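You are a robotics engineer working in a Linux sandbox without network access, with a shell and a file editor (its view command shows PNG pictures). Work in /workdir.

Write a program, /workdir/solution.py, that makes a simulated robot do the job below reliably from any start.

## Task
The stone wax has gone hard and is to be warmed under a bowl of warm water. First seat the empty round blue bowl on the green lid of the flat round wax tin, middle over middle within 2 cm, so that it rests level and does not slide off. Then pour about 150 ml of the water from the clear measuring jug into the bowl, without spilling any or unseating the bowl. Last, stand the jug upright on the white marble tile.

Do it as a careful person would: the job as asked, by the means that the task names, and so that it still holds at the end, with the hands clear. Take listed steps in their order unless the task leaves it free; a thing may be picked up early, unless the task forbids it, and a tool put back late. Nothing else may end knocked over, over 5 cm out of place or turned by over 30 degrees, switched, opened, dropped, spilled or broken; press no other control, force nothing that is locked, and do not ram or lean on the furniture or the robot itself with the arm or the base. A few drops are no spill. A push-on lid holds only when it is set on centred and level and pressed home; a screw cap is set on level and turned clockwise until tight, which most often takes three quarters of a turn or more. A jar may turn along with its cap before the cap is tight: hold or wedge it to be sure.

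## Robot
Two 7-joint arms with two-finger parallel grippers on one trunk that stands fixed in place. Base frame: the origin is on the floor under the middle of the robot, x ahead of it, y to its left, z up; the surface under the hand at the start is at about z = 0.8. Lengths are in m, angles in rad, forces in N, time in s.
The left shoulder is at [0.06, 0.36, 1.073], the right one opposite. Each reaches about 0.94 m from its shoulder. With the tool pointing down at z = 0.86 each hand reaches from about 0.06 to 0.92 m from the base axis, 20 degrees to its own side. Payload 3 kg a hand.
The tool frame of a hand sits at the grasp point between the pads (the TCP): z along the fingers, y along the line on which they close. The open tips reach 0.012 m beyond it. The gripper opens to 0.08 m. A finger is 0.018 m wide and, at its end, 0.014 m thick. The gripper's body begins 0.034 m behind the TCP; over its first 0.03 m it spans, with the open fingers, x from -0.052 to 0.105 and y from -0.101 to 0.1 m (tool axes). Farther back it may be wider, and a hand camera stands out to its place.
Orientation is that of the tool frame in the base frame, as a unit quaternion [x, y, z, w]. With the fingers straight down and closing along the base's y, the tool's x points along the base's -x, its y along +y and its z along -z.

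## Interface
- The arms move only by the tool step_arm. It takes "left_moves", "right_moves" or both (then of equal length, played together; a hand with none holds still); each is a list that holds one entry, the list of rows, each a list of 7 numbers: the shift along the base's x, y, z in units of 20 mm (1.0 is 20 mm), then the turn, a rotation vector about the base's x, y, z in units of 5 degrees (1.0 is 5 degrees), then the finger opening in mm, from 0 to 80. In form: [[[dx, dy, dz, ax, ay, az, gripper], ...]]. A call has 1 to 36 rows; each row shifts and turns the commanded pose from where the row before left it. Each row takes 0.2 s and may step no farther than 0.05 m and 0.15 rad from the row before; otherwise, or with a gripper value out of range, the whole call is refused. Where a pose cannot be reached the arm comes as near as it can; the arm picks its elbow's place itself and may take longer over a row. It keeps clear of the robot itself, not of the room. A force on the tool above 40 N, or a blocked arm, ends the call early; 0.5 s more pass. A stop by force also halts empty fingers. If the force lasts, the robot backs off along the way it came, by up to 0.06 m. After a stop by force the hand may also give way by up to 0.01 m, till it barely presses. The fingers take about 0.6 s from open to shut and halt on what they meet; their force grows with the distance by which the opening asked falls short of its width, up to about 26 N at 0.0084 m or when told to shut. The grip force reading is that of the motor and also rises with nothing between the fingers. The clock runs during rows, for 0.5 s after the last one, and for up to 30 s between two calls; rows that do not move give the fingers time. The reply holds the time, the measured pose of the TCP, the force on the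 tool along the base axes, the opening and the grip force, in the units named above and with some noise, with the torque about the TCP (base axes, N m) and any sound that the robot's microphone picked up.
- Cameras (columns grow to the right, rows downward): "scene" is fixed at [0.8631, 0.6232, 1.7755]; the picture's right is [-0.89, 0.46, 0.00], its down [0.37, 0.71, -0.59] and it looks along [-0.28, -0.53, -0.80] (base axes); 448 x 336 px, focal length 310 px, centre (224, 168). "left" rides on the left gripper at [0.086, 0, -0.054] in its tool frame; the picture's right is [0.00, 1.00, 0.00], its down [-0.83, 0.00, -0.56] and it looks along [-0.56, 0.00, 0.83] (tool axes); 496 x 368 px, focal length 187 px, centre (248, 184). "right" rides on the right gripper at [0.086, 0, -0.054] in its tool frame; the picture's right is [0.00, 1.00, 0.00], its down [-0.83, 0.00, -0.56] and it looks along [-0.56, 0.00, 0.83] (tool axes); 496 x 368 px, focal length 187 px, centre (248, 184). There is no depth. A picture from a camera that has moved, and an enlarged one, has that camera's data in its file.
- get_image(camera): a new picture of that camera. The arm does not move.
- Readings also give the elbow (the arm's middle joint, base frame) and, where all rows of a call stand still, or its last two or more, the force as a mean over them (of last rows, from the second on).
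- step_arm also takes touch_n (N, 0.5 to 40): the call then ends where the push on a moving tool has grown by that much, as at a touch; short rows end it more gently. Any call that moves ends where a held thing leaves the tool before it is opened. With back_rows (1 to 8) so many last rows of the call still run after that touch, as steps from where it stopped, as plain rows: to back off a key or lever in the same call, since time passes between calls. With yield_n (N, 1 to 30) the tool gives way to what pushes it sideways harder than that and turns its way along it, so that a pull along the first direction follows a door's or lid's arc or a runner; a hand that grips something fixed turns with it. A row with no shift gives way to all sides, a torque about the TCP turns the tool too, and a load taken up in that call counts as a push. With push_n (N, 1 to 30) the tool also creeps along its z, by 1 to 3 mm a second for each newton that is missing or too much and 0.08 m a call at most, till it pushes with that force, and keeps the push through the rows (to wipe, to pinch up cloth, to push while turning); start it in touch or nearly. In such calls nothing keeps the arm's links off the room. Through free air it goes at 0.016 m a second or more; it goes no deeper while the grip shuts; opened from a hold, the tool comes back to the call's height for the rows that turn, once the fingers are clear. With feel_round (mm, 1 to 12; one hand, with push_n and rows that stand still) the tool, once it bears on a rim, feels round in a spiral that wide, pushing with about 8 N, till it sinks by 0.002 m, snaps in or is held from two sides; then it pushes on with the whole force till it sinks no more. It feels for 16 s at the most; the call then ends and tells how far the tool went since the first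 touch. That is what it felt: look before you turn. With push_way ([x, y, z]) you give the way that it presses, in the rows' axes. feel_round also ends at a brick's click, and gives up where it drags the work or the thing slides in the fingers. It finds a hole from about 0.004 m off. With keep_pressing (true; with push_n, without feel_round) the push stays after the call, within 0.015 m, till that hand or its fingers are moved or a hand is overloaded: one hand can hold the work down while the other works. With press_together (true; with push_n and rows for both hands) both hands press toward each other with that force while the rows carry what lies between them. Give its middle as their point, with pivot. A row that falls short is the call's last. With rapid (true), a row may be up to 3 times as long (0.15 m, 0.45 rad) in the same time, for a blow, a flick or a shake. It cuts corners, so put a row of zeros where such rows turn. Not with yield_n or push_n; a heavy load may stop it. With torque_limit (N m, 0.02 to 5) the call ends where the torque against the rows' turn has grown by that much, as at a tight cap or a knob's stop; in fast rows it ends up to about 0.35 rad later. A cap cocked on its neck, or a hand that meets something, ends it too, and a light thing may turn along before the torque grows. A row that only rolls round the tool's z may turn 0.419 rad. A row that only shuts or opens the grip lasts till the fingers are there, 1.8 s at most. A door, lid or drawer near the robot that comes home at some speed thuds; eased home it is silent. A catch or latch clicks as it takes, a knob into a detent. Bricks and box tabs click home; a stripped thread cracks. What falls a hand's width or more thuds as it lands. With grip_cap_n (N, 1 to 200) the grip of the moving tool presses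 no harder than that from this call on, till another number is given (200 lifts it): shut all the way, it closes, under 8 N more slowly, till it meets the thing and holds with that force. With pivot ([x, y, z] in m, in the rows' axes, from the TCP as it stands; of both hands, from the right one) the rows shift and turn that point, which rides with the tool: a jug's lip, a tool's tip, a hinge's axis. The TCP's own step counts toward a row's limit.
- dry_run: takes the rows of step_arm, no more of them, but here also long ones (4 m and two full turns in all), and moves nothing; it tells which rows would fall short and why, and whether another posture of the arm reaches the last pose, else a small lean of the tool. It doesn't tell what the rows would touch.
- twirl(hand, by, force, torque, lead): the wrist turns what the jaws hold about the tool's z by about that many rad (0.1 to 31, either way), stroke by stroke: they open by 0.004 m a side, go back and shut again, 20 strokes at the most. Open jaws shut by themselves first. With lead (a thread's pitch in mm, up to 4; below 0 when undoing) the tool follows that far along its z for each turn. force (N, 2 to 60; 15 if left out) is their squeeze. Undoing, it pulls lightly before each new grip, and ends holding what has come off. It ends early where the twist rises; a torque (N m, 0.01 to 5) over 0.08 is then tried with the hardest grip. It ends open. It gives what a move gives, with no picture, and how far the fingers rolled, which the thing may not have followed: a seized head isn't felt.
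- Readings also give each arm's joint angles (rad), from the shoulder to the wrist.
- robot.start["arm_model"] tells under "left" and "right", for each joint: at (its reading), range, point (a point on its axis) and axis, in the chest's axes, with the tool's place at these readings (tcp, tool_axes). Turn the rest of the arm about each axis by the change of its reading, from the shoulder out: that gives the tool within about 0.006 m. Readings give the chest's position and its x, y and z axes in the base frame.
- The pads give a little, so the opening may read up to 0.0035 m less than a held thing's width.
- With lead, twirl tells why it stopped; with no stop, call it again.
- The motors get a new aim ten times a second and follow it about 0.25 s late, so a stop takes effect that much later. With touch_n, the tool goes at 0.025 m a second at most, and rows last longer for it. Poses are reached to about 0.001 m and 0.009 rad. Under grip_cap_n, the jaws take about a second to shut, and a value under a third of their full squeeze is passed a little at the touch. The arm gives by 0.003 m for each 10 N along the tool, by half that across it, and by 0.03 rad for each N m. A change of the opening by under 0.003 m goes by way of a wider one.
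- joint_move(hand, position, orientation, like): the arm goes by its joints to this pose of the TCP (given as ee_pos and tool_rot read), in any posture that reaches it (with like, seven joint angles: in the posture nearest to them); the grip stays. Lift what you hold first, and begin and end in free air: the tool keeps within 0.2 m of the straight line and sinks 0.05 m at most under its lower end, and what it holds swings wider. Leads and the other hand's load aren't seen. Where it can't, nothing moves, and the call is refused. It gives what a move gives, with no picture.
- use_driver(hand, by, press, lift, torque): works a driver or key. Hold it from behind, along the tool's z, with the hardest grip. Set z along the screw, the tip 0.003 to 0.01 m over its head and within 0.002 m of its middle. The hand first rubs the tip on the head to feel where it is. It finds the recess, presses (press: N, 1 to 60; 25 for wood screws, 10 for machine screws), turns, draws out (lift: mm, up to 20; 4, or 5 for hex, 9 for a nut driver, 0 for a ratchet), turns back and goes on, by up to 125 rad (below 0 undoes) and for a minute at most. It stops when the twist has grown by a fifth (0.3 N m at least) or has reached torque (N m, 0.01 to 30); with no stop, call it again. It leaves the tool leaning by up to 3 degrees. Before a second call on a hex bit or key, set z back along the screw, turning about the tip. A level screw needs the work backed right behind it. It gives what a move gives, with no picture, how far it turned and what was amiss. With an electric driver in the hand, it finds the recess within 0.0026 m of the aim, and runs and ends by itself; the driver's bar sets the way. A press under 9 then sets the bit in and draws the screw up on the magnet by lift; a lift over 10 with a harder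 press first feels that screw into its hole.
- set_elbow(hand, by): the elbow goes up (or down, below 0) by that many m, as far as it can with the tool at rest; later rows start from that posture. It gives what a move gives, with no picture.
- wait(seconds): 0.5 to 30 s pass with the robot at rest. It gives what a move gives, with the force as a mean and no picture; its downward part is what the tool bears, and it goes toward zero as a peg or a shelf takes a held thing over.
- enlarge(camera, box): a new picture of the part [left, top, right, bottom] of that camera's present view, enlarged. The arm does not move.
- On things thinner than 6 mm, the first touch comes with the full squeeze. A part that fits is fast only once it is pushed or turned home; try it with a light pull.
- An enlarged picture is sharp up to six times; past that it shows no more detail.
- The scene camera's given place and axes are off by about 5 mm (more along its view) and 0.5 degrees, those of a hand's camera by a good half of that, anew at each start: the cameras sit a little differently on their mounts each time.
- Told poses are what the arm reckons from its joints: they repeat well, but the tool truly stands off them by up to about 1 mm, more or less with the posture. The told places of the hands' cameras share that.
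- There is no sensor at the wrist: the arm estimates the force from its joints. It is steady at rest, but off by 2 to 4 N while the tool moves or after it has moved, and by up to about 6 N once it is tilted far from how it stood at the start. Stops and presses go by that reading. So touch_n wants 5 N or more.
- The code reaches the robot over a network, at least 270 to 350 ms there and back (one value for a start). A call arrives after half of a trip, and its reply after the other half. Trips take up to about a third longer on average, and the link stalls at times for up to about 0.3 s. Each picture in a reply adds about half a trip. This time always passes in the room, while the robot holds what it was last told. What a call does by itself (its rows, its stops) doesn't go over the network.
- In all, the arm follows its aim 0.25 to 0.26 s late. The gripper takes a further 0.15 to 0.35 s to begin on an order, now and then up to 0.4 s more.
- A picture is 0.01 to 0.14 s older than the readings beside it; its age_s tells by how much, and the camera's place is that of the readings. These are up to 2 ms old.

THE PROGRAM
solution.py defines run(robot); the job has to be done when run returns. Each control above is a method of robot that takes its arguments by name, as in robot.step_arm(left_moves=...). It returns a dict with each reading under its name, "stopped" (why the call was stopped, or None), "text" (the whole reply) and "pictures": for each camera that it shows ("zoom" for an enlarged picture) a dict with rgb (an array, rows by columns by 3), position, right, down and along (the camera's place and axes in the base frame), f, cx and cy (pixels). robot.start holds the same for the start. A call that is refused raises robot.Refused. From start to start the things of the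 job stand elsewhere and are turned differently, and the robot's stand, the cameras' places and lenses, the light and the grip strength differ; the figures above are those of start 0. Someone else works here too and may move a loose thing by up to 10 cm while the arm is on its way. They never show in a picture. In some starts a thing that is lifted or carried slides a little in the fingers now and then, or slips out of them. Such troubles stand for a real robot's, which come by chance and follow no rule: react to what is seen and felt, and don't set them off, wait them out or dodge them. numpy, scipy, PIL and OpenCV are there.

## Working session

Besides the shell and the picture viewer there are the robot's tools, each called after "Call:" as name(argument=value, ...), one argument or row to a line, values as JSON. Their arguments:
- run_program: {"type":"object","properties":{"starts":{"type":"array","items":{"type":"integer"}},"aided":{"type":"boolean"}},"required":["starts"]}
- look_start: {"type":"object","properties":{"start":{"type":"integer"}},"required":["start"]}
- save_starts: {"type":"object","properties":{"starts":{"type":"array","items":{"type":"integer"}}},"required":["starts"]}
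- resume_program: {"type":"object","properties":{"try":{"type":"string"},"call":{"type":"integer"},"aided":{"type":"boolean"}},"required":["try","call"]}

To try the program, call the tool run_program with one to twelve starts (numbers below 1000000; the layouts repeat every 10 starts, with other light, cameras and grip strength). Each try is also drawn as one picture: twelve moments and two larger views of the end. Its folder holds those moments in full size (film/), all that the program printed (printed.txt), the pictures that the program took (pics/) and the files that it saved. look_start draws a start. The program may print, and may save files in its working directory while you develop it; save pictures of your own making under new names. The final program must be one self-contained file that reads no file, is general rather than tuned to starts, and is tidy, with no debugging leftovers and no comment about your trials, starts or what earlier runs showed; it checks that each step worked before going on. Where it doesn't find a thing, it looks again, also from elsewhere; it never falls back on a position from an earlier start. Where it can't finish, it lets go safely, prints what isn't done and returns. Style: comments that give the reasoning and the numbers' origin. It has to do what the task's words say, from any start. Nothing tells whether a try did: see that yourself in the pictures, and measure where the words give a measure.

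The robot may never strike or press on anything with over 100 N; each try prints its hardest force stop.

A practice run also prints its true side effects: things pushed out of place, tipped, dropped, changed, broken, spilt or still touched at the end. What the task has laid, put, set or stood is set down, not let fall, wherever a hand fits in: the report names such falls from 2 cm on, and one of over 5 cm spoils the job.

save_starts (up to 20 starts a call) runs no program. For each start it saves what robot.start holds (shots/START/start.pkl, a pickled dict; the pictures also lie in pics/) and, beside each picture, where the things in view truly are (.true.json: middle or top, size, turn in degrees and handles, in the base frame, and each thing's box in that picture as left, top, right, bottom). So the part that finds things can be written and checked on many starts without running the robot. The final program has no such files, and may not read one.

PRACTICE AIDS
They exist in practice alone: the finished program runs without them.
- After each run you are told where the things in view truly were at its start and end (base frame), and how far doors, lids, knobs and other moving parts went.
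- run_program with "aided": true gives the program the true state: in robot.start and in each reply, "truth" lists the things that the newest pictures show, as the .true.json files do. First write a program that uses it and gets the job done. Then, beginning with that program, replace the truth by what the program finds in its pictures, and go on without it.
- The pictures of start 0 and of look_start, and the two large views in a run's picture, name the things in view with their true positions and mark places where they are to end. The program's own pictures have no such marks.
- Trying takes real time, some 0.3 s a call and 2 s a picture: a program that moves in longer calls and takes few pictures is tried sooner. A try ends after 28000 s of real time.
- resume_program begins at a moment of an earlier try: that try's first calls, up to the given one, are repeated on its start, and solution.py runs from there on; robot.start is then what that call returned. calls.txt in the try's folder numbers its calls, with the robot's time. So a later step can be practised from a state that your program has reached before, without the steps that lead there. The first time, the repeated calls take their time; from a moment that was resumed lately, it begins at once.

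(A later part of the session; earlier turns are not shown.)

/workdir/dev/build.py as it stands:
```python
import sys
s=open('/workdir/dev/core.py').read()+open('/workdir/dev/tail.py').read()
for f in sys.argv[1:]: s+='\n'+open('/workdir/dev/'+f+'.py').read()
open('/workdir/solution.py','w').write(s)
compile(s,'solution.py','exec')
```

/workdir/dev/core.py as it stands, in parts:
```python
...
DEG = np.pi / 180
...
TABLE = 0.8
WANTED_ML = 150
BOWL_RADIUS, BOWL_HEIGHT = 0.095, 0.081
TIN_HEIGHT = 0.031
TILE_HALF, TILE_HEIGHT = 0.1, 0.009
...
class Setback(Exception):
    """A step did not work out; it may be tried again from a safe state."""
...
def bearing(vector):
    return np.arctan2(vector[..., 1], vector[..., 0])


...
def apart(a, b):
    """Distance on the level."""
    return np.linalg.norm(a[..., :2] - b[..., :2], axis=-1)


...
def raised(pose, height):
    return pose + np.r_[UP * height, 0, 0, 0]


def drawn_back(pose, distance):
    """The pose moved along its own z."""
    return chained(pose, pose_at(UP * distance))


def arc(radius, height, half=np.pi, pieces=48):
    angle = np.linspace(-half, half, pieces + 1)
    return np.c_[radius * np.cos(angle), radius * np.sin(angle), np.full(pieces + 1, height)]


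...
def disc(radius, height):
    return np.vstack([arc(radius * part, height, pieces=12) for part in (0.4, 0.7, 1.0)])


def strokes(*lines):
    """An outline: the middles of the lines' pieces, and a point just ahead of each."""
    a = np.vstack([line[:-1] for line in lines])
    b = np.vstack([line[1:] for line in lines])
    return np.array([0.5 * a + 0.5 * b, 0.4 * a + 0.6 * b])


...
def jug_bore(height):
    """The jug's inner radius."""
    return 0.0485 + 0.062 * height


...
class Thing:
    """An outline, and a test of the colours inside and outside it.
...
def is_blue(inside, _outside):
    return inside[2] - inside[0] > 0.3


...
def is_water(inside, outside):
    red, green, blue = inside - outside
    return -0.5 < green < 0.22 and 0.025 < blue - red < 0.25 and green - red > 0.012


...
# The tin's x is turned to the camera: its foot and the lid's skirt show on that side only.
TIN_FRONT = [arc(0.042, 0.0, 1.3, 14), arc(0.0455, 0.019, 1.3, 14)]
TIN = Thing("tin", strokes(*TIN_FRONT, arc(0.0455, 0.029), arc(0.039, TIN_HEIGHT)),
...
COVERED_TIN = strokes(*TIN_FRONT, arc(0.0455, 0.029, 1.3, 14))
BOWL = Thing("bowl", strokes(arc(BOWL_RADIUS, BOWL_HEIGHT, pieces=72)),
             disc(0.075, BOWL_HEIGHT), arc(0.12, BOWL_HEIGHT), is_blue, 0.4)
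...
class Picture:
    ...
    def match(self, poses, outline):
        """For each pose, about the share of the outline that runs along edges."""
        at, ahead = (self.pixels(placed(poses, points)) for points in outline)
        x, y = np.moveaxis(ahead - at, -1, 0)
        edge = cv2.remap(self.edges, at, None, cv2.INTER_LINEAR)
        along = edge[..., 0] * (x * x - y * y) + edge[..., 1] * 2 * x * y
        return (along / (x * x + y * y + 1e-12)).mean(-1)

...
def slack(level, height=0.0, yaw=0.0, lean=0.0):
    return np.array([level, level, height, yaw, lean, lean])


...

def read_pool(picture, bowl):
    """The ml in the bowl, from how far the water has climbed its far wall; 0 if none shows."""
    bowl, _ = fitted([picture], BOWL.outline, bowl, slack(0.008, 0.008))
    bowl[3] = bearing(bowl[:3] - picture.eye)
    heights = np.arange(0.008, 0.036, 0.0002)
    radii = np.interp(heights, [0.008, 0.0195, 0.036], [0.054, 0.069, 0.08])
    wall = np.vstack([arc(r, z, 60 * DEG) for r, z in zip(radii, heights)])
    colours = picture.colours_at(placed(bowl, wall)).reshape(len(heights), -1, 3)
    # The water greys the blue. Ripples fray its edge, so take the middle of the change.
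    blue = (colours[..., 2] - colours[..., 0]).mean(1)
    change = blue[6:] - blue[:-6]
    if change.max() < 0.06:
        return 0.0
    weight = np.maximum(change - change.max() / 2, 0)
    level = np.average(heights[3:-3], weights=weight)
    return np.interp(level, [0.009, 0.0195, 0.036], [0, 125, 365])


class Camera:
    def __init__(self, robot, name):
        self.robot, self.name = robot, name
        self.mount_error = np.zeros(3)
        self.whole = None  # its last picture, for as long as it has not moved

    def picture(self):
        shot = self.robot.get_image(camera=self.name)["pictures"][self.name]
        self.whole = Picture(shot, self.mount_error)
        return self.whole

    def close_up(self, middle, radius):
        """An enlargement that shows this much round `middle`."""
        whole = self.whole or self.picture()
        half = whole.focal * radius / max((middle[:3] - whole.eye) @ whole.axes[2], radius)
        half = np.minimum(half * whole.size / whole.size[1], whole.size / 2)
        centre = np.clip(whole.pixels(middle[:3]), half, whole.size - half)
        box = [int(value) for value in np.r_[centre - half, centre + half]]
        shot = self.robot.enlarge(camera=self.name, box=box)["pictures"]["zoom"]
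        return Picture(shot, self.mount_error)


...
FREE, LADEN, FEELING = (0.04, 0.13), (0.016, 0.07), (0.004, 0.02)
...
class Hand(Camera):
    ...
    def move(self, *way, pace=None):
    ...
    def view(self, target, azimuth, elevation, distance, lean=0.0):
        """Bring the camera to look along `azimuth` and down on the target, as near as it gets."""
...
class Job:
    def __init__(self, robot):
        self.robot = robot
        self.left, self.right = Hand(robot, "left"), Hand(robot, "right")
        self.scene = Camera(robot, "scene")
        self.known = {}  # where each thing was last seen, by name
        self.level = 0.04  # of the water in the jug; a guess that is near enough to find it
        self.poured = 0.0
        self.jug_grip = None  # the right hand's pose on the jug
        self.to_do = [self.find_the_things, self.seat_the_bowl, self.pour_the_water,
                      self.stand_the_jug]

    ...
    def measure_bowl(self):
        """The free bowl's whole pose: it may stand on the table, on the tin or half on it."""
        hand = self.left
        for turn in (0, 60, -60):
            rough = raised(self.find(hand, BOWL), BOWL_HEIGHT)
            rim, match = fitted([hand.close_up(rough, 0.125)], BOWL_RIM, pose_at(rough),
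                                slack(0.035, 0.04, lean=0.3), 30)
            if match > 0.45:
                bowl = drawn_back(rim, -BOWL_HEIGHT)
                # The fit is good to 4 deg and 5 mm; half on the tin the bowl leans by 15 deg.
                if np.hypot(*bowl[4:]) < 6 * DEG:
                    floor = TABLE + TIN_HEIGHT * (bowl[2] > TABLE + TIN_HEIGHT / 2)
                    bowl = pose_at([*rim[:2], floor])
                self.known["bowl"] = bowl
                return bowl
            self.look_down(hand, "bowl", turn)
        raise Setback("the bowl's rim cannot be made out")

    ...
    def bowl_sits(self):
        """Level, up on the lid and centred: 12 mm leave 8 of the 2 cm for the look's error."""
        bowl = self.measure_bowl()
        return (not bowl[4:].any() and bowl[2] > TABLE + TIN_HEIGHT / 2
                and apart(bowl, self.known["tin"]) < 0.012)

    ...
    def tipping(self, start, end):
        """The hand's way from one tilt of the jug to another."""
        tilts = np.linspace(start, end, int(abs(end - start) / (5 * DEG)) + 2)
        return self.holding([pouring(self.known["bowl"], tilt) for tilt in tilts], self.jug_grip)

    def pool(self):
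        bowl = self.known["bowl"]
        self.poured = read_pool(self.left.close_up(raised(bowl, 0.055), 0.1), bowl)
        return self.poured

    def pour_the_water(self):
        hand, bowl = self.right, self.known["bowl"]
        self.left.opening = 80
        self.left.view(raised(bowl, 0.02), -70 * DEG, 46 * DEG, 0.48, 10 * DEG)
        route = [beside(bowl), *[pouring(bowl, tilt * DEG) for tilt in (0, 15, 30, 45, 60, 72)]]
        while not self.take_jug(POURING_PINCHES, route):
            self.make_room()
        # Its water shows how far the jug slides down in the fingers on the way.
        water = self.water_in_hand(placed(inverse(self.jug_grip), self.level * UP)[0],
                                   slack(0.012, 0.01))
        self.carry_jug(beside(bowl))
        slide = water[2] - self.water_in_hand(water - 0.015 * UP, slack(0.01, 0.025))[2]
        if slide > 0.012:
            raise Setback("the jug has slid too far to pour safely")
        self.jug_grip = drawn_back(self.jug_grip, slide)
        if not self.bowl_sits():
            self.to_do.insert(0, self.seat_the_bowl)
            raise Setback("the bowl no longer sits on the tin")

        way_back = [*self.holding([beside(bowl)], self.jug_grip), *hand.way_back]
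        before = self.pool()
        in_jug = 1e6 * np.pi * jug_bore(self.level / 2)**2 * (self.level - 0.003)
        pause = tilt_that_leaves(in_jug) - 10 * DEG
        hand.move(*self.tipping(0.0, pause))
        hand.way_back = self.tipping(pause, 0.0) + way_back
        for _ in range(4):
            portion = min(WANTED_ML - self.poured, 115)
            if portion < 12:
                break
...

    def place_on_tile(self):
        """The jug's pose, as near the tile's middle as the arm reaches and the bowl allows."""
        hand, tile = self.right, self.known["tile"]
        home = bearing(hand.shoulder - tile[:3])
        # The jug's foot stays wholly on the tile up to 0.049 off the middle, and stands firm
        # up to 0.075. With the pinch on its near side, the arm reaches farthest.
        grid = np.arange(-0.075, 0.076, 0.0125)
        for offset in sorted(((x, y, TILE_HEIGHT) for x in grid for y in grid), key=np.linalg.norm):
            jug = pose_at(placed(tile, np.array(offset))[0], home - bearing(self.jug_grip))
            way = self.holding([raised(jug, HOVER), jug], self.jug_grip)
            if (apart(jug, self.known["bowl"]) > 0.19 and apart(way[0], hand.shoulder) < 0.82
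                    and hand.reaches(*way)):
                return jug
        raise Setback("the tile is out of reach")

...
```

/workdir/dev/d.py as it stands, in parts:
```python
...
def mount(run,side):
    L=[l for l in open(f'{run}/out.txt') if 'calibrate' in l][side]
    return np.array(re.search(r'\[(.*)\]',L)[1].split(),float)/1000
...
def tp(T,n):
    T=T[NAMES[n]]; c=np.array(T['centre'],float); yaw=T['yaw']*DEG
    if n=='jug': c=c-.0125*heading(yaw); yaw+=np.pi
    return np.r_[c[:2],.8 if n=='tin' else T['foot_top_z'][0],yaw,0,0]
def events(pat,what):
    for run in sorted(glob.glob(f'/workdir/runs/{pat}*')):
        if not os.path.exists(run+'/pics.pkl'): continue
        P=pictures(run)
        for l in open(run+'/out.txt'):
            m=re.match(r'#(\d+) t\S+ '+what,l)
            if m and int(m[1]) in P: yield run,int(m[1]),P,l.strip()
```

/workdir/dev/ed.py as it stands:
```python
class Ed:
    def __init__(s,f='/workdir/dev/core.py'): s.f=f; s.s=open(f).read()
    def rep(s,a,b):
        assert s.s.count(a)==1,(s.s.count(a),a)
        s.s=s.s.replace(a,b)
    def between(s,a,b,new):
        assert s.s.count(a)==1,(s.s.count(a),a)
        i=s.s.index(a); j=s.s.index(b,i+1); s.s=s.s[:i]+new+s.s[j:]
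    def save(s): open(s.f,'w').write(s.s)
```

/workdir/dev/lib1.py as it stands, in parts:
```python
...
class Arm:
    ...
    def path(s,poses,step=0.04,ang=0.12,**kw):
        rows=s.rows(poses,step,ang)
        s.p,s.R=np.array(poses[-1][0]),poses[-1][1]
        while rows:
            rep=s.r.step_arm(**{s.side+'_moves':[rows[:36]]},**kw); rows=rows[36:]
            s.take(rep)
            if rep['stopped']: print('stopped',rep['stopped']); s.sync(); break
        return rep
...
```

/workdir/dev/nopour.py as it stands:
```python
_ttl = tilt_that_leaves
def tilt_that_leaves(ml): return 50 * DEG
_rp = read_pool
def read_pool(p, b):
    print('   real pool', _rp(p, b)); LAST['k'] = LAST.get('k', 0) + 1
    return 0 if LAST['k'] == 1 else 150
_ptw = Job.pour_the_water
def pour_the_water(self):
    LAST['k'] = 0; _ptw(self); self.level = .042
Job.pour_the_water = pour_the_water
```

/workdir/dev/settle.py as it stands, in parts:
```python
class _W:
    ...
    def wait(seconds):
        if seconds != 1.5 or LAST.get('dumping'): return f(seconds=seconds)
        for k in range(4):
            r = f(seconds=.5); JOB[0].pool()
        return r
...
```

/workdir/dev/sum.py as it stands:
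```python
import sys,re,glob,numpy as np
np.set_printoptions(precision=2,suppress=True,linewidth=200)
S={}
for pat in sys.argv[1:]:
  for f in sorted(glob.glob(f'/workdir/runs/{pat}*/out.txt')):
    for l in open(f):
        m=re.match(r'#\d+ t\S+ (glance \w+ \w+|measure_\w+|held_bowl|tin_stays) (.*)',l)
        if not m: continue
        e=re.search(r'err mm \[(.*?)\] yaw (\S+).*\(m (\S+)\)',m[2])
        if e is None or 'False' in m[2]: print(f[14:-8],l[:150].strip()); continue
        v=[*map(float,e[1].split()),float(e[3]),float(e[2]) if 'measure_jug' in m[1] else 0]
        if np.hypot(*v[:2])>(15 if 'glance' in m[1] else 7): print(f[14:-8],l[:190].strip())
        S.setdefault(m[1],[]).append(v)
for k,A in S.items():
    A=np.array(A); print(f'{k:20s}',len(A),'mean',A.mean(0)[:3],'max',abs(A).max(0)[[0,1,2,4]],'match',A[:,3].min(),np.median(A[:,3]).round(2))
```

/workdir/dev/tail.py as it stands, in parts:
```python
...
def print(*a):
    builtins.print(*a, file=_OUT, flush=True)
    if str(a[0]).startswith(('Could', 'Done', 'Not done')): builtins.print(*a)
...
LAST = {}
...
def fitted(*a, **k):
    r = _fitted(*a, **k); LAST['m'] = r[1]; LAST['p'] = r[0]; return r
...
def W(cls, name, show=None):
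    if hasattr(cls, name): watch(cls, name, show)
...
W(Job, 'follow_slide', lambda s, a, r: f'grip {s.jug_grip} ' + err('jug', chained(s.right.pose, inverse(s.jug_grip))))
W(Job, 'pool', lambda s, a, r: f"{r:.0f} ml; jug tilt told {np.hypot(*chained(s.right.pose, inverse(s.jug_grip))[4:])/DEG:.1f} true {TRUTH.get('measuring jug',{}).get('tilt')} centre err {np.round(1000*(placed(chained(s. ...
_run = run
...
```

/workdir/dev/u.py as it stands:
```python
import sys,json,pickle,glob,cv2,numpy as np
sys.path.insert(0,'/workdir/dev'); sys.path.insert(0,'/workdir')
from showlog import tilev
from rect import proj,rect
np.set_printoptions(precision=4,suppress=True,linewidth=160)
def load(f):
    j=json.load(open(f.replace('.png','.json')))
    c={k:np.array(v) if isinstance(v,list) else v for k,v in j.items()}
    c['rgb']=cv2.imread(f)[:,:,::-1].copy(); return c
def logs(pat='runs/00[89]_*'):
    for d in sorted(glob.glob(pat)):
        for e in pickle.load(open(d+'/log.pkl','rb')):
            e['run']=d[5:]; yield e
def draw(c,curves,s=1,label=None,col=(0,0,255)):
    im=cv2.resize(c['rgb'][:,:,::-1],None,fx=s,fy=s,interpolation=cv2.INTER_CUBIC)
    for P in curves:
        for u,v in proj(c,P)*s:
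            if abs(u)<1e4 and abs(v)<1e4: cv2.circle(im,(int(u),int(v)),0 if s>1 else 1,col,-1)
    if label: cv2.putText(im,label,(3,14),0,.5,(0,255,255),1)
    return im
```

```bash
cd /workdir
python - <<'E'
import sys; sys.path.insert(0,'dev')
from ed import Ed
e=Ed()
e.rep("TIN_HEIGHT = 0.031","TIN_HEIGHT = 0.032")
e.between("TIN_FRONT = [","BOWL = Thing",'''TIN_FRONT = [arc(0.042, 0.001, 1.3, 14), arc(0.045, 0.0205, 1.3, 14)]
TIN = Thing("tin", strokes(*TIN_FRONT, arc(0.0455, TIN_HEIGHT), arc(0.0385, 0.033)),
            disc(0.033, TIN_HEIGHT), arc(0.07, 0.02), is_dark_green, 0.45)
COVERED_TIN = strokes(*TIN_FRONT, arc(0.0455, TIN_HEIGHT, 1.3, 14))
''')
e.between("def read_pool(","class Camera:",'''def read_pool(picture, bowl):
    """The ml in the bowl, from the ring that still water draws on its far wall, or None."""
    bowl, _ = fitted([picture], BOWL.outline, bowl, slack(0.008, 0.008))
    bowl[3] = bearing(bowl[:3] - picture.eye)
    # The inner wall as (height, radius, ml below). It starts at the edge of the floor, which
    # is the only ring of a dry bowl. Seen through water that one remains, so outer rings
    # get a bonus.
    heights, radii, ml = np.transpose([(0.0087, 0.055, 0), (0.0203, 0.0695, 153), (0.036, 0.08, 430)])
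    levels = np.arange(0.008, 0.036, 0.0002)
    marks = np.array([picture.match(bowl[None], strokes(arc(radius, level, 85 * DEG)))[0]
                      for level, radius in zip(levels, np.interp(levels, heights, radii))])
    best = np.argmax(marks + 15 * levels * (marks > 0.4))
    return np.interp(levels[best], heights, ml) if marks[best] > 0.4 else None


''')
e.rep('''    return -0.5 < green < 0.22 and 0.025 < blue - red < 0.25 and green - red > 0.012
''','''    return (-0.5 < green < 0.22 and 0.025 < blue - red < 0.25 and green - red > 0.012
            and not is_blue(inside, outside))
''')
e.rep('''            if match > 0.45:
                bowl = drawn_back(rim, -BOWL_HEIGHT)
''','''            bowl = drawn_back(rim, -BOWL_HEIGHT)
            if match > 0.55 and bowl[2] > TABLE - 0.012:
''')
e.rep('''12 mm leave 8 of the 2 cm for the look's error."""''','''14 mm leave 6 of the 2 cm for the looks' errors."""''')
e.rep('''apart(bowl, self.known["tin"]) < 0.012)''','''apart(bowl, self.known["tin"]) < 0.014)''')
e.between("    def pool(self):","    def pour_the_water",'''    def watch_bowl(self, turn=0):
        """From here the pool's far edge shows, and the hand is well clear of the jug."""
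        self.left.view(raised(self.known["bowl"], 0.02), (turn - 70) * DEG, 46 * DEG, 0.48, 10 * DEG)

    def measure_pool(self, expected):
        """Note what is in the bowl. The jug's tilt alone tells that to about 40 ml, so a reading
        that is farther off is taken again from elsewhere, and in the end set aside."""
        bowl = self.known["bowl"]
        for turn in (None, -20, 0):
            if turn is not None:
                self.watch_bowl(turn)
            ml = read_pool(self.left.close_up(raised(bowl, 0.055), 0.1), bowl)
            if ml is not None and abs(ml - expected) < 70:
                self.poured = ml
                return
        print("The water in the bowl cannot be read; going by the jug's tilt.")
        self.poured = expected

''')
e.rep('''        self.left.view(raised(bowl, 0.02), -70 * DEG, 46 * DEG, 0.48, 10 * DEG)
        route''','''        self.watch_bowl()
        route''')
e.between('''        before = self.pool()''','''    def place_on_tile''','''        self.measure_pool(self.poured)
        area = np.pi * jug_bore(self.level / 2)**2
        in_jug = 1e6 * area * (self.level - 0.003)
        pause = tilt_that_leaves(in_jug) - 10 * DEG
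        hand.move(*self.tipping(0.0, pause))
        hand.way_back = self.tipping(pause, 0.0) + way_back
        for _ in range(4):
            before = self.poured
            portion = min(WANTED_ML - before, 115)
            if portion < 12:
                break
            in_jug -= portion
            tilt = tilt_that_leaves(in_jug)
            hand.move(*self.tipping(pause, tilt), pace=FEELING)
            self.robot.wait(seconds=2)
            hand.move(*self.tipping(tilt, pause))
            self.robot.wait(seconds=0.5)
            self.measure_pool(before + portion)
            self.level -= 1e-6 * (self.poured - before) / area
        hand.move(*self.tipping(pause, 0.0), way_back[0])
        hand.way_back = way_back

''')
e.save()
e=Ed('dev/tail.py')
e.rep('''W(Job, 'pool', lambda s, a, r: f"{r:.0f} ml;''','''W(Job, 'measure_pool', lambda s, a, r: f"{s.poured:.0f} ml exp {a[0]:.0f};''')
e.save()
open('dev/nopour.py','w').write('''_ttl = tilt_that_leaves
def tilt_that_leaves(ml): return 50 * DEG
def measure_pool(self, expected):
    b = self.known['bowl']; print('   real pool', read_pool(self.left.close_up(raised(b, .055), .1), b)); self.poured = expected
Job.measure_pool = measure_pool
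_ptw = Job.pour_the_water
def pour_the_water(self):
    _ptw(self); self.level = .042
Job.pour_the_water = pour_the_water
''')
E
cat > dev/t9.py <<'E'
from d import *
A=[]
for run,n,P,l in events('0[12][89 1]','measure_tin'):
    f,k,T=P[n]; t=tp(T,'tin'); p=Picture(load(f),mount(run,1)); t[3]=bearing(p.eye-t[:3]); q,m=fitted([p],TIN.outline,t,slack(.012)); o=[]
    for r2,n2,P2,l2 in events(run.split('/')[-1],'tin_stays'):
        p=Picture(load(P[n2][0]),mount(run,1)); q2,m2=fitted([p],COVERED_TIN,q,slack(.008)); o+=[apart(q,q2)*1e3,m2]
    print(run[-11:],np.round([apart(q,t)*1e3,m,*o],2))
B=[]
for run,n,P,l in events('0[12][89 1]','pool'):
    f,k,T=P[n]; p=Picture(load(f),mount(run,0)); r=read_pool(p,np.r_[tp(T,'bowl')[:3],0,0,0]); B.append(None if r is None else round(r))
print(B)
E
python dev/t9.py; python dev/build.py
```

```text
018_start70 [1.42 0.86 0.51 0.66 0.89 0.56]
018_start71 [3.48 0.87 1.02 0.68 1.81 0.68]
018_start72 [4.67 0.75 1.16 0.54 0.89 0.48]
018_start73 [0.6  0.89 0.5  0.67 0.66 0.68]
018_start74 [0.61 0.8  0.75 0.55 0.83 0.49]
018_start76 [4.41 0.91 0.41 0.7  0.86 0.65]
018_start77 [2.83 0.81 0.09 0.59 0.68 0.61]
018_start78 [1.53 0.8  0.65 0.49 0.54 0.49]
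018_start79 [0.64 0.75 0.4  0.4  0.21 0.37]
019_start43 [1.22 0.91 1.66 0.67 0.31 0.66]
019_start70 [1.73 0.86 0.78 0.67 0.38 0.63]
021_start49 [2.01 0.88 0.92 0.71 1.17 0.68]
021_start81 [1.64 0.78 0.55 0.54 1.95 0.48]
[0, None, 0, 1, 1, 4, 1, None, 1, 1, None, 1, 1, 4, 1, 0, None, 0, 0, None, 0, 0, None, 0, 4, None, 4, 1, 1, 25, 94, 123, 144, 155, 197, 197, 197, 197, 197, 197, 197, 197, 201, 0, 0, 46, 102, 128, 146, 190, 187, 187, 190, 187, 190, 0, 107, 107, 107, 107, 107, 158, 155, 155, 155, 155, 152, 1, 128, 128, 128, 128, 128, 169, 169, 169, 169, 169, 152]
```

```bash
cd /workdir
python - <<'E'
import sys; sys.path.insert(0,'dev')
from ed import Ed
e=Ed()
e.rep('''on its far wall, or None."""''','''on its far wall."""''')
e.rep("if marks[best] > 0.4 else None","if marks[best] > 0.4 else 0.0")
e.rep("(0.0203, 0.0695, 153)","(0.0205, 0.0697, 153)")
e.between("    def watch_bowl(self","    def pour_the_water",'''    def pool(self):
        bowl = self.known["bowl"]
        return read_pool(self.left.close_up(raised(bowl, 0.055), 0.1), bowl)

''')
e.rep('''        self.watch_bowl()
''','''        # From here the pool's far edge shows, and the hand is well clear of the jug.
        self.left.view(raised(bowl, 0.02), -70 * DEG, 46 * DEG, 0.48, 10 * DEG)
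''')
e.rep('''        self.measure_pool(self.poured)
        area = np.pi * jug_bore(self.level / 2)**2
        in_jug = 1e6 * area * (self.level - 0.003)
''','''        area = np.pi * jug_bore(self.level / 2)**2
        in_jug = 1e6 * area * (self.level - 0.003)
        self.at_first = self.at_first or in_jug
        drained, self.poured = self.at_first - in_jug, self.pool()
        if abs(self.poured - drained) > 70:
            self.poured = drained
''')
e.rep('''            self.measure_pool(before + portion)
''','''            self.poured = self.pool()
            if abs(self.poured - before - portion) > 70:
                raise Setback("the jug did not pour as its tilt foretold")
''')
e.rep('''        self.poured = 0.0
        self.jug_grip''','''        self.at_first, self.poured = None, 0.0  # ml in the jug before pouring; in the bowl
        self.jug_grip''')
e.save()
e=Ed('dev/tail.py')
e.rep('''W(Job, 'measure_pool', lambda s, a, r: f"{s.poured:.0f} ml exp {a[0]:.0f};''','''W(Job, 'pool', lambda s, a, r: f"{r:.0f} ml;''')
e.save()
open('dev/nopour.py','w').write('''_ttl = tilt_that_leaves
def tilt_that_leaves(ml): return 50 * DEG
def pool(self):
    LAST['k'] += 1; return [0, 115, 150][LAST['k']]
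Job.pool = pool
_ptw = Job.pour_the_water
def pour_the_water(self):
    LAST['k'] = -1; _ptw(self); self.level = .042
Job.pour_the_water = pour_the_water
''')
E
python dev/build.py
```

```text
(no output)
```

Call:
run_program(
  starts=[90,92,93,94,95,96,97,98,99],
  aided=true,
)

```text
start 90: the program ran to its end; ended at 144 s after 80 calls; force stops 0; side effects: none; picture: runs/022_start90/film.png
truly, at the start (base frame, m): water bowl middle [0.681, 0.431, 0.84], turned 85.0 degrees; wax tin lid middle [0.653, 0.05, 0.825], turned -90.0 degrees; measuring jug middle [0.617, -0.45, 0.872], turned -19.0 degrees; marble floor tile middle [0.821, -0.174, 0.804], turned 153.0 degrees; stone wax tin middle [0.653, 0.05, 0.814], turned -90.0 degrees
truly, at the end (base frame, m): water bowl middle [0.654, 0.048, 0.872], turned 10.0 degrees; measuring jug middle [0.812, -0.184, 0.881], turned -133.0 degrees; marble floor tile middle [0.821, -0.174, 0.804], turned 153.0 degrees; stone wax tin middle [0.653, 0.05, 0.814], turned -90.0 degrees; refill bottle cap middle [1.15, -0.37, 1.018], turned -100.0 degrees; wipe on the roll middle [1.003, 0.091, 0.908], its own corners [[1.05, 0.07, 0.801], [1.052, 0.071, 1.012], [1.012, 0.142, 1.015], [1.016, 0.143, 0.803]], 3% lying open; started roll of wipes middle [1.02, 0.1, 0.91], turned -90.0 degrees
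truly, parts that move: left bench drawer slides from 0 (shut) to 360 (open) mm: 0 at the start, 0 to 0 on the way, 0 at the end; right bench drawer slides from 0 (shut) to 360 (open) mm: 0 at the start, 0 to 0 on the way, 0 at the end
Done: the bowl sits on the tin with about 152 ml, the jug on the tile.

start 92: the program ran to its end; ended at 131 s after 75 calls; force stops 0; side effects: none; picture: runs/022_start92/film.png
truly, at the start (base frame, m): water bowl middle [0.751, 0.366, 0.84], turned 124.0 degrees; wax tin lid middle [0.707, 0.0, 0.825], turned -90.0 degrees; measuring jug middle [0.616, -0.327, 0.872], turned -81.0 degrees; marble floor tile middle [0.89, -0.389, 0.804], turned -31.0 degrees
truly, at the end (base frame, m): water bowl middle [0.705, -0.002, 0.872], turned 50.0 degrees; measuring jug middle [0.881, -0.402, 0.881], turned -149.0 degrees; marble floor tile middle [0.89, -0.389, 0.804], turned -31.0 degrees; refill bottle cap middle [1.2, -0.42, 1.018], turned -100.0 degrees; stone cleaner refill bottle middle [1.2, -0.42, 0.911], turned -100.0 degrees; funnel middle [0.9, -0.75, 0.862], turned -30.0 degrees; stone wax tin middle [0.707, 0.0, 0.814], turned -90.0 degrees
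truly, parts that move: left bench drawer slides from 0 (shut) to 360 (open) mm: 0 at the start, 0 to 0 on the way, 0 at the end; right bench drawer slides from 0 (shut) to 360 (open) mm: 0 at the start, 0 to 0 on the way, 0 at the end
Done: the bowl sits on the tin with about 149 ml, the jug on the tile.

start 93: the program ran to its end; ended at 136 s after 76 calls; force stops 0; side effects: none; picture: runs/022_start93/film.png
truly, at the start (base frame, m): water bowl middle [0.828, 0.35, 0.84], turned -124.0 degrees; wax tin lid middle [0.7, -0.048, 0.825], turned -90.0 degrees; measuring jug middle [0.565, -0.452, 0.872], turned -28.0 degrees; marble floor tile middle [0.928, -0.322, 0.804], turned 163.0 degrees
truly, at the end (base frame, m): water bowl middle [0.699, -0.049, 0.872], turned 167.0 degrees; measuring jug middle [0.906, -0.328, 0.881], turned -144.0 degrees; marble floor tile middle [0.928, -0.322, 0.804], turned 163.0 degrees; refill bottle cap middle [1.15, -0.42, 1.018], turned -100.0 degrees; stone cleaner refill bottle middle [1.15, -0.42, 0.911], turned -100.0 degrees; stone wax tin middle [0.7, -0.048, 0.814], turned -90.0 degrees; wipe on the roll middle [1.003, 0.041, 0.908], its own corners [[1.05, 0.02, 0.801], [1.052, 0.021, 1.012], [1.012, 0.092, 1.015], [1.016, 0.093, 0.803]], 3% lying open; wax applicator middle [1.19, -0.2, 0.827], turned -90.0 degrees; started roll of wipes middle [1.02, 0.05, 0.91], turned -90.0 degrees; wipe on the roll middle [1.029, 0.074, 0.906], its own corners [[0.963, 0.078, 0.8], [0.96, 0.101, 1.011], [1.052, 0.022, 1.012], [1.051, 0.02, 0.801]], 5% lying open
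truly, parts that move: left bench drawer slides from 0 (shut) to 360 (open) mm: 0 at the start, 0 to 0 on the way, 0 at the end; right bench drawer slides from 0 (shut) to 360 (open) mm: 0 at the start, 0 to 0 on the way, 0 at the end
Done: the bowl sits on the tin with about 147 ml, the jug on the tile.

start 94: the program ran to its end; ended at 268 s after 158 calls; force stops 0; side effects: none; picture: runs/022_start94/film.png
truly, at the start (base frame, m): water bowl middle [0.841, 0.284, 0.84], turned 16.0 degrees; wax tin lid middle [0.706, 0.0, 0.825], turned -90.0 degrees; measuring jug middle [0.65, -0.297, 0.872], turned 6.0 degrees; marble floor tile middle [0.899, -0.223, 0.804], turned -170.0 degrees; stone wax tin middle [0.706, 0.0, 0.814], turned -90.0 degrees
truly, at the end (base frame, m): water bowl middle [0.704, -0.001, 0.872], turned -60.0 degrees; measuring jug middle [0.891, -0.233, 0.881], turned -138.0 degrees; marble floor tile middle [0.899, -0.223, 0.804], turned -170.0 degrees; stone wax tin middle [0.706, 0.0, 0.814], turned -90.0 degrees
truly, parts that move: left bench drawer slides from 0 (shut) to 360 (open) mm: 0 at the start, 0 to 0 on the way, 0 at the end; right bench drawer slides from 0 (shut) to 360 (open) mm: 0 at the start, 0 to 0 on the way, 0 at the end
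Could not seat the bowl: the bowl has slid to the finger tips.
Could not stand the jug: the tile cannot be seen under the jug.
Done: the bowl sits on the tin with about 149 ml, the jug on the tile.

start 95: the program ran to its end; ended at 142 s after 82 calls; force stops 0; side effects: none; picture: runs/022_start95/film.png
truly, at the start (base frame, m): water bowl middle [0.551, 0.305, 0.84], turned 170.0 degrees; wax tin lid middle [0.65, -0.131, 0.825], turned -90.0 degrees; measuring jug middle [0.512, -0.534, 0.872], turned -152.0 degrees; marble floor tile middle [0.845, -0.502, 0.804], turned -77.0 degrees; stone wax tin middle [0.65, -0.131, 0.814], turned -90.0 degrees; wipe on the roll middle [0.953, 0.041, 0.908], its own corners [[1.0, 0.02, 0.801], [1.002, 0.021, 1.012], [0.962, 0.092, 1.015], [0.966, 0.092, 0.803]], 3% lying open
truly, at the end (base frame, m): water bowl middle [0.651, -0.131, 0.872], turned 111.0 degrees; measuring jug middle [0.835, -0.506, 0.881], turned -156.0 degrees; marble floor tile middle [0.845, -0.502, 0.804], turned -77.0 degrees; refill bottle cap middle [1.1, -0.42, 1.018], turned -100.0 degrees; stone cleaner refill bottle middle [1.1, -0.42, 0.911], turned -100.0 degrees; funnel middle [0.8, -0.75, 0.862], turned -30.0 degrees; stone wax tin middle [0.65, -0.131, 0.814], turned -90.0 degrees
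truly, parts that move: left bench drawer slides from 0 (shut) to 360 (open) mm: 0 at the start, 0 to 0 on the way, 0 at the end; right bench drawer slides from 0 (shut) to 360 (open) mm: 0 at the start, 0 to 0 on the way, 0 at the end
Done: the bowl sits on the tin with about 149 ml, the jug on the tile.

start 96: the program ran to its end; ended at 202 s after 114 calls; force stops 0; side effects: none; picture: runs/022_start96/film.png
truly, at the start (base frame, m): water bowl middle [0.693, 0.369, 0.84], turned 35.0 degrees; wax tin lid middle [0.732, 0.0, 0.825], turned -90.0 degrees; measuring jug middle [0.605, -0.484, 0.872], turned -71.0 degrees; marble floor tile middle [0.936, -0.199, 0.804], turned 68.0 degrees; stone wax tin middle [0.732, 0.0, 0.814], turned -90.0 degrees; wipe on the roll middle [0.953, 0.041, 0.908], its own corners [[1.0, 0.02, 0.801], [1.002, 0.021, 1.012], [0.962, 0.092, 1.015], [0.966, 0.092, 0.803]], 3% lying open
truly, at the end (base frame, m): water bowl middle [0.732, -0.001, 0.872], turned -36.0 degrees; measuring jug middle [0.899, -0.209, 0.881], turned -137.0 degrees; marble floor tile middle [0.936, -0.199, 0.804], turned 68.0 degrees; refill bottle cap middle [1.1, -0.42, 1.018], turned -100.0 degrees; stone wax tin middle [0.732, 0.0, 0.814], turned -90.0 degrees; wipe on the roll middle [0.953, 0.041, 0.908], its own corners [[1.0, 0.02, 0.801], [1.002, 0.021, 1.012], [0.962, 0.092, 1.015], [0.966, 0.092, 0.803]], 3% lying open; started roll of wipes middle [0.97, 0.05, 0.91], turned -90.0 degrees; stone cleaner refill bottle middle [1.1, -0.42, 0.911], turned -100.0 degrees; wipe on the roll middle [0.979, 0.074, 0.906], its own corners [[0.913, 0.078, 0.8], [0.91, 0.101, 1.011], [1.002, 0.022, 1.012], [1.001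, 0.02, 0.801]], 5% lying open
truly, parts that move: left bench drawer slides from 0 (shut) to 360 (open) mm: 0 at the start, 0 to 0 on the way, 0 at the end
Could not pour the water: the jug did not pour as its tilt foretold.
Done: the bowl sits on the tin with about 147 ml, the jug on the tile.

start 97: the program ran to its end; ended at 141 s after 82 calls; force stops 0; side effects: none; picture: runs/022_start97/film.png
truly, at the start (base frame, m): water bowl middle [0.721, 0.274, 0.84], turned 120.0 degrees; wax tin lid middle [0.655, 0.05, 0.825], turned -90.0 degrees; measuring jug middle [0.642, -0.346, 0.872], turned 19.0 degrees; marble floor tile middle [0.902, -0.287, 0.804], turned 139.0 degrees; stone wax tin middle [0.655, 0.05, 0.814], turned -90.0 degrees
truly, at the end (base frame, m): water bowl middle [0.654, 0.05, 0.872], turned 58.0 degrees; measuring jug middle [0.892, -0.295, 0.881], turned -144.0 degrees; marble floor tile middle [0.902, -0.287, 0.804], turned 139.0 degrees; stone wax tin middle [0.655, 0.049, 0.814], turned -90.0 degrees; refill bottle cap middle [1.2, -0.37, 1.018], turned -100.0 degrees
truly, parts that move: left bench drawer slides from 0 (shut) to 360 (open) mm: 0 at the start, 0 to 0 on the way, 0 at the end; right bench drawer slides from 0 (shut) to 360 (open) mm: 0 at the start, 0 to 0 on the way, 0 at the end
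Done: the bowl sits on the tin with about 149 ml, the jug on the tile.

start 98: the program ran to its end; ended at 183 s after 97 calls; force stops 0; side effects: none; picture: runs/022_start98/film.png
truly, at the start (base frame, m): water bowl middle [0.707, 0.17, 0.84], turned 48.0 degrees; wax tin lid middle [0.715, -0.05, 0.825], turned -90.0 degrees; measuring jug middle [0.56, -0.255, 0.872], turned 108.0 degrees; marble floor tile middle [0.804, -0.444, 0.804], turned -47.0 degrees; stone wax tin middle [0.715, -0.05, 0.814], turned -90.0 degrees
truly, at the end (base frame, m): water bowl middle [0.714, -0.051, 0.872], turned -6.0 degrees; measuring jug middle [0.792, -0.447, 0.881], turned -157.0 degrees; marble floor tile middle [0.804, -0.444, 0.804], turned -47.0 degrees; refill bottle cap middle [1.1, -0.47, 1.018], turned -100.0 degrees; right bench drawer middle [0.639, -0.363, 0.682], slid to 0.0 (shut 0.0, open 0.36); stone cleaner refill bottle middle [1.1, -0.47, 0.911], turned -100.0 degrees; funnel middle [0.8, -0.8, 0.862], turned -30.0 degrees; stone wax tin middle [0.715, -0.05, 0.814], turned -90.0 degrees; wipe on the roll middle [0.953, -0.009, 0.908], its own corners [[1.0, -0.03, 0.801], [1.002, -0.029, 1.012], [0.962, 0.042, 1.015], [0.966, 0.043, 0.803]], 3% lying open
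truly, parts that move: right bench drawer slides from 0 (shut) to 360 (open) mm: 0 at the start, 0 to 0 on the way, 0 at the end; left bench drawer slides from 0 (shut) to 360 (open) mm: 0 at the start, 0 to 0 on the way, 0 at the end
Could not pour the water: the jug is not in the hand as it should be.
Done: the bowl sits on the tin with about 149 ml, the jug on the tile.

start 99: the program ran to its end; ended at 132 s after 71 calls; force stops 0; side effects: none; picture: runs/022_start99/film.png
truly, at the start (base frame, m): water bowl middle [0.79, 0.457, 0.84], turned 165.0 degrees; wax tin lid middle [0.695, 0.0, 0.825], turned -90.0 degrees; measuring jug middle [0.611, -0.17, 0.872], turned 95.0 degrees; marble floor tile middle [0.887, -0.172, 0.804], turned 152.0 degrees; stone wax tin middle [0.695, 0.0, 0.814], turned -90.0 degrees
truly, at the end (base frame, m): water bowl middle [0.695, -0.001, 0.872], turned 89.0 degrees; measuring jug middle [0.872, -0.18, 0.881], turned -138.0 degrees; marble floor tile middle [0.887, -0.172, 0.804], turned 152.0 degrees; wipe on the roll middle [0.953, 0.041, 0.908], its own corners [[1.0, 0.02, 0.801], [1.002, 0.021, 1.012], [0.962, 0.092, 1.015], [0.966, 0.092, 0.803]], 3% lying open; started roll of wipes middle [0.97, 0.05, 0.91], turned -90.0 degrees; stone wax tin middle [0.695, 0.0, 0.814], turned -90.0 degrees; wipe on the roll middle [0.979, 0.074, 0.906], its own corners [[0.913, 0.078, 0.8], [0.91, 0.101, 1.011], [1.002, 0.022, 1.012], [1.001, 0.02, 0.801]], 5% lying open; refill bottle cap middle [1.1, -0.42, 1.018], turned -100.0 degrees; wax applicator middle [1.14, -0.2, 0.827], turned -90.0 degrees; stone cleaner refill bottle middle [1.1, -0.42, 0.911], turned -100.0 degrees
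truly, parts that move: left bench drawer slides from 0 (shut) to 360 (open) mm: 0 at the start, 0 to 0 on the way, 0 at the end
Done: the bowl sits on the tin with about 144 ml, the jug on the tile.
```

```bash
cd /workdir; ls; ls runs | tail -20; wc -l dev/core.py; python dev/sum.py 022
```

```text
dev
pics
runs
shots
solution.py
start0
018_start74
018_start76
018_start77
018_start78
018_start79
019_start43
019_start70
020_start70
020_start81
021_start49
021_start81
022_start90
022_start92
022_start93
022_start94
022_start95
022_start96
022_start97
022_start98
022_start99
943 dev/core.py
022_start90 #68 t126.4 glance right tile [ 0.8401 -0.1829  0.8   ] lean 0.0 | err mm [19.1 -8.9  0. ] yaw -91 true tilt 0.0 (m 0.48)
022_start90 #73 t135.1 glance right jug None (m -1.00)
022_start94 #10 t15.0 measure_bowl [0.7905 0.3589 0.7918] lean 14.8 | err mm [ 4.5 -7.1 -8.2] yaw -14 true tilt 0.0 (m 0.60)
022_start94 #96 t169.9 glance right tile None (m -1.00)
022_start94 #97 t169.9 glance scene tile None (m -1.00)
022_start94 #130 t233.8 glance right tile [ 0.9205 -0.2182  0.8   ] lean 0.0 | err mm [21.5  4.8  0. ] yaw 179 true tilt 0.0 (m 0.47)
022_start94 #135 t242.3 glance right jug None (m -1.00)
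022_start94 #142 t249.2 glance right jug None (m -1.00)
022_start94 #148 t254.2 glance right jug None (m -1.00)
022_start94 #154 t261.1 glance right jug None (m -1.00)
022_start95 #75 t133.2 glance right jug None (m -1.00)
022_start96 #105 t192.0 glance right jug None (m -1.00)
022_start97 #68 t123.0 glance right tile [ 0.9161 -0.2983  0.8   ] lean 0.0 | err mm [ 14.1 -11.3   0. ] yaw -92 true tilt 0.0 (m 0.59)
022_start97 #73 t131.8 glance right jug None (m -1.00)
glance right tin     20 mean [1.34 0.93 0.  ] max [4.4 2.9 0.  0. ] match 0.69 0.76
glance left bowl     32 mean [ 0.84 -0.27  0.34] max [12.   6.6  8.2  0. ] match 0.5 0.8
measure_bowl         32 mean [ 1.05 -0.43  0.34] max [4.5 7.1 8.2 0. ] match 0.6 0.83
measure_tin          10 mean [ 0.48 -0.1   0.  ] max [2.6 1.5 0.  0. ] match 0.79 0.86
held_bowl            18 mean [0.28 0.63 3.66] max [6.7 2.3 5.9 0. ] match 0.54 0.58
tin_stays            18 mean [ 0.17 -0.32  0.  ] max [2.5 2.5 0.  0. ] match 0.41 0.55
glance right jug     35 mean [-0.23 -0.8   0.  ] max [6.2 9.  0.  0. ] match 0.53 0.67
measure_jug          12 mean [-1.09 -0.38  0.  ] max [3.5 3.3 0.  2. ] match 0.51 0.62
glance right tile    19 mean [ 3.11 -0.78  0.  ] max [21.5 11.3  0.   0. ] match 0.47 0.68
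```

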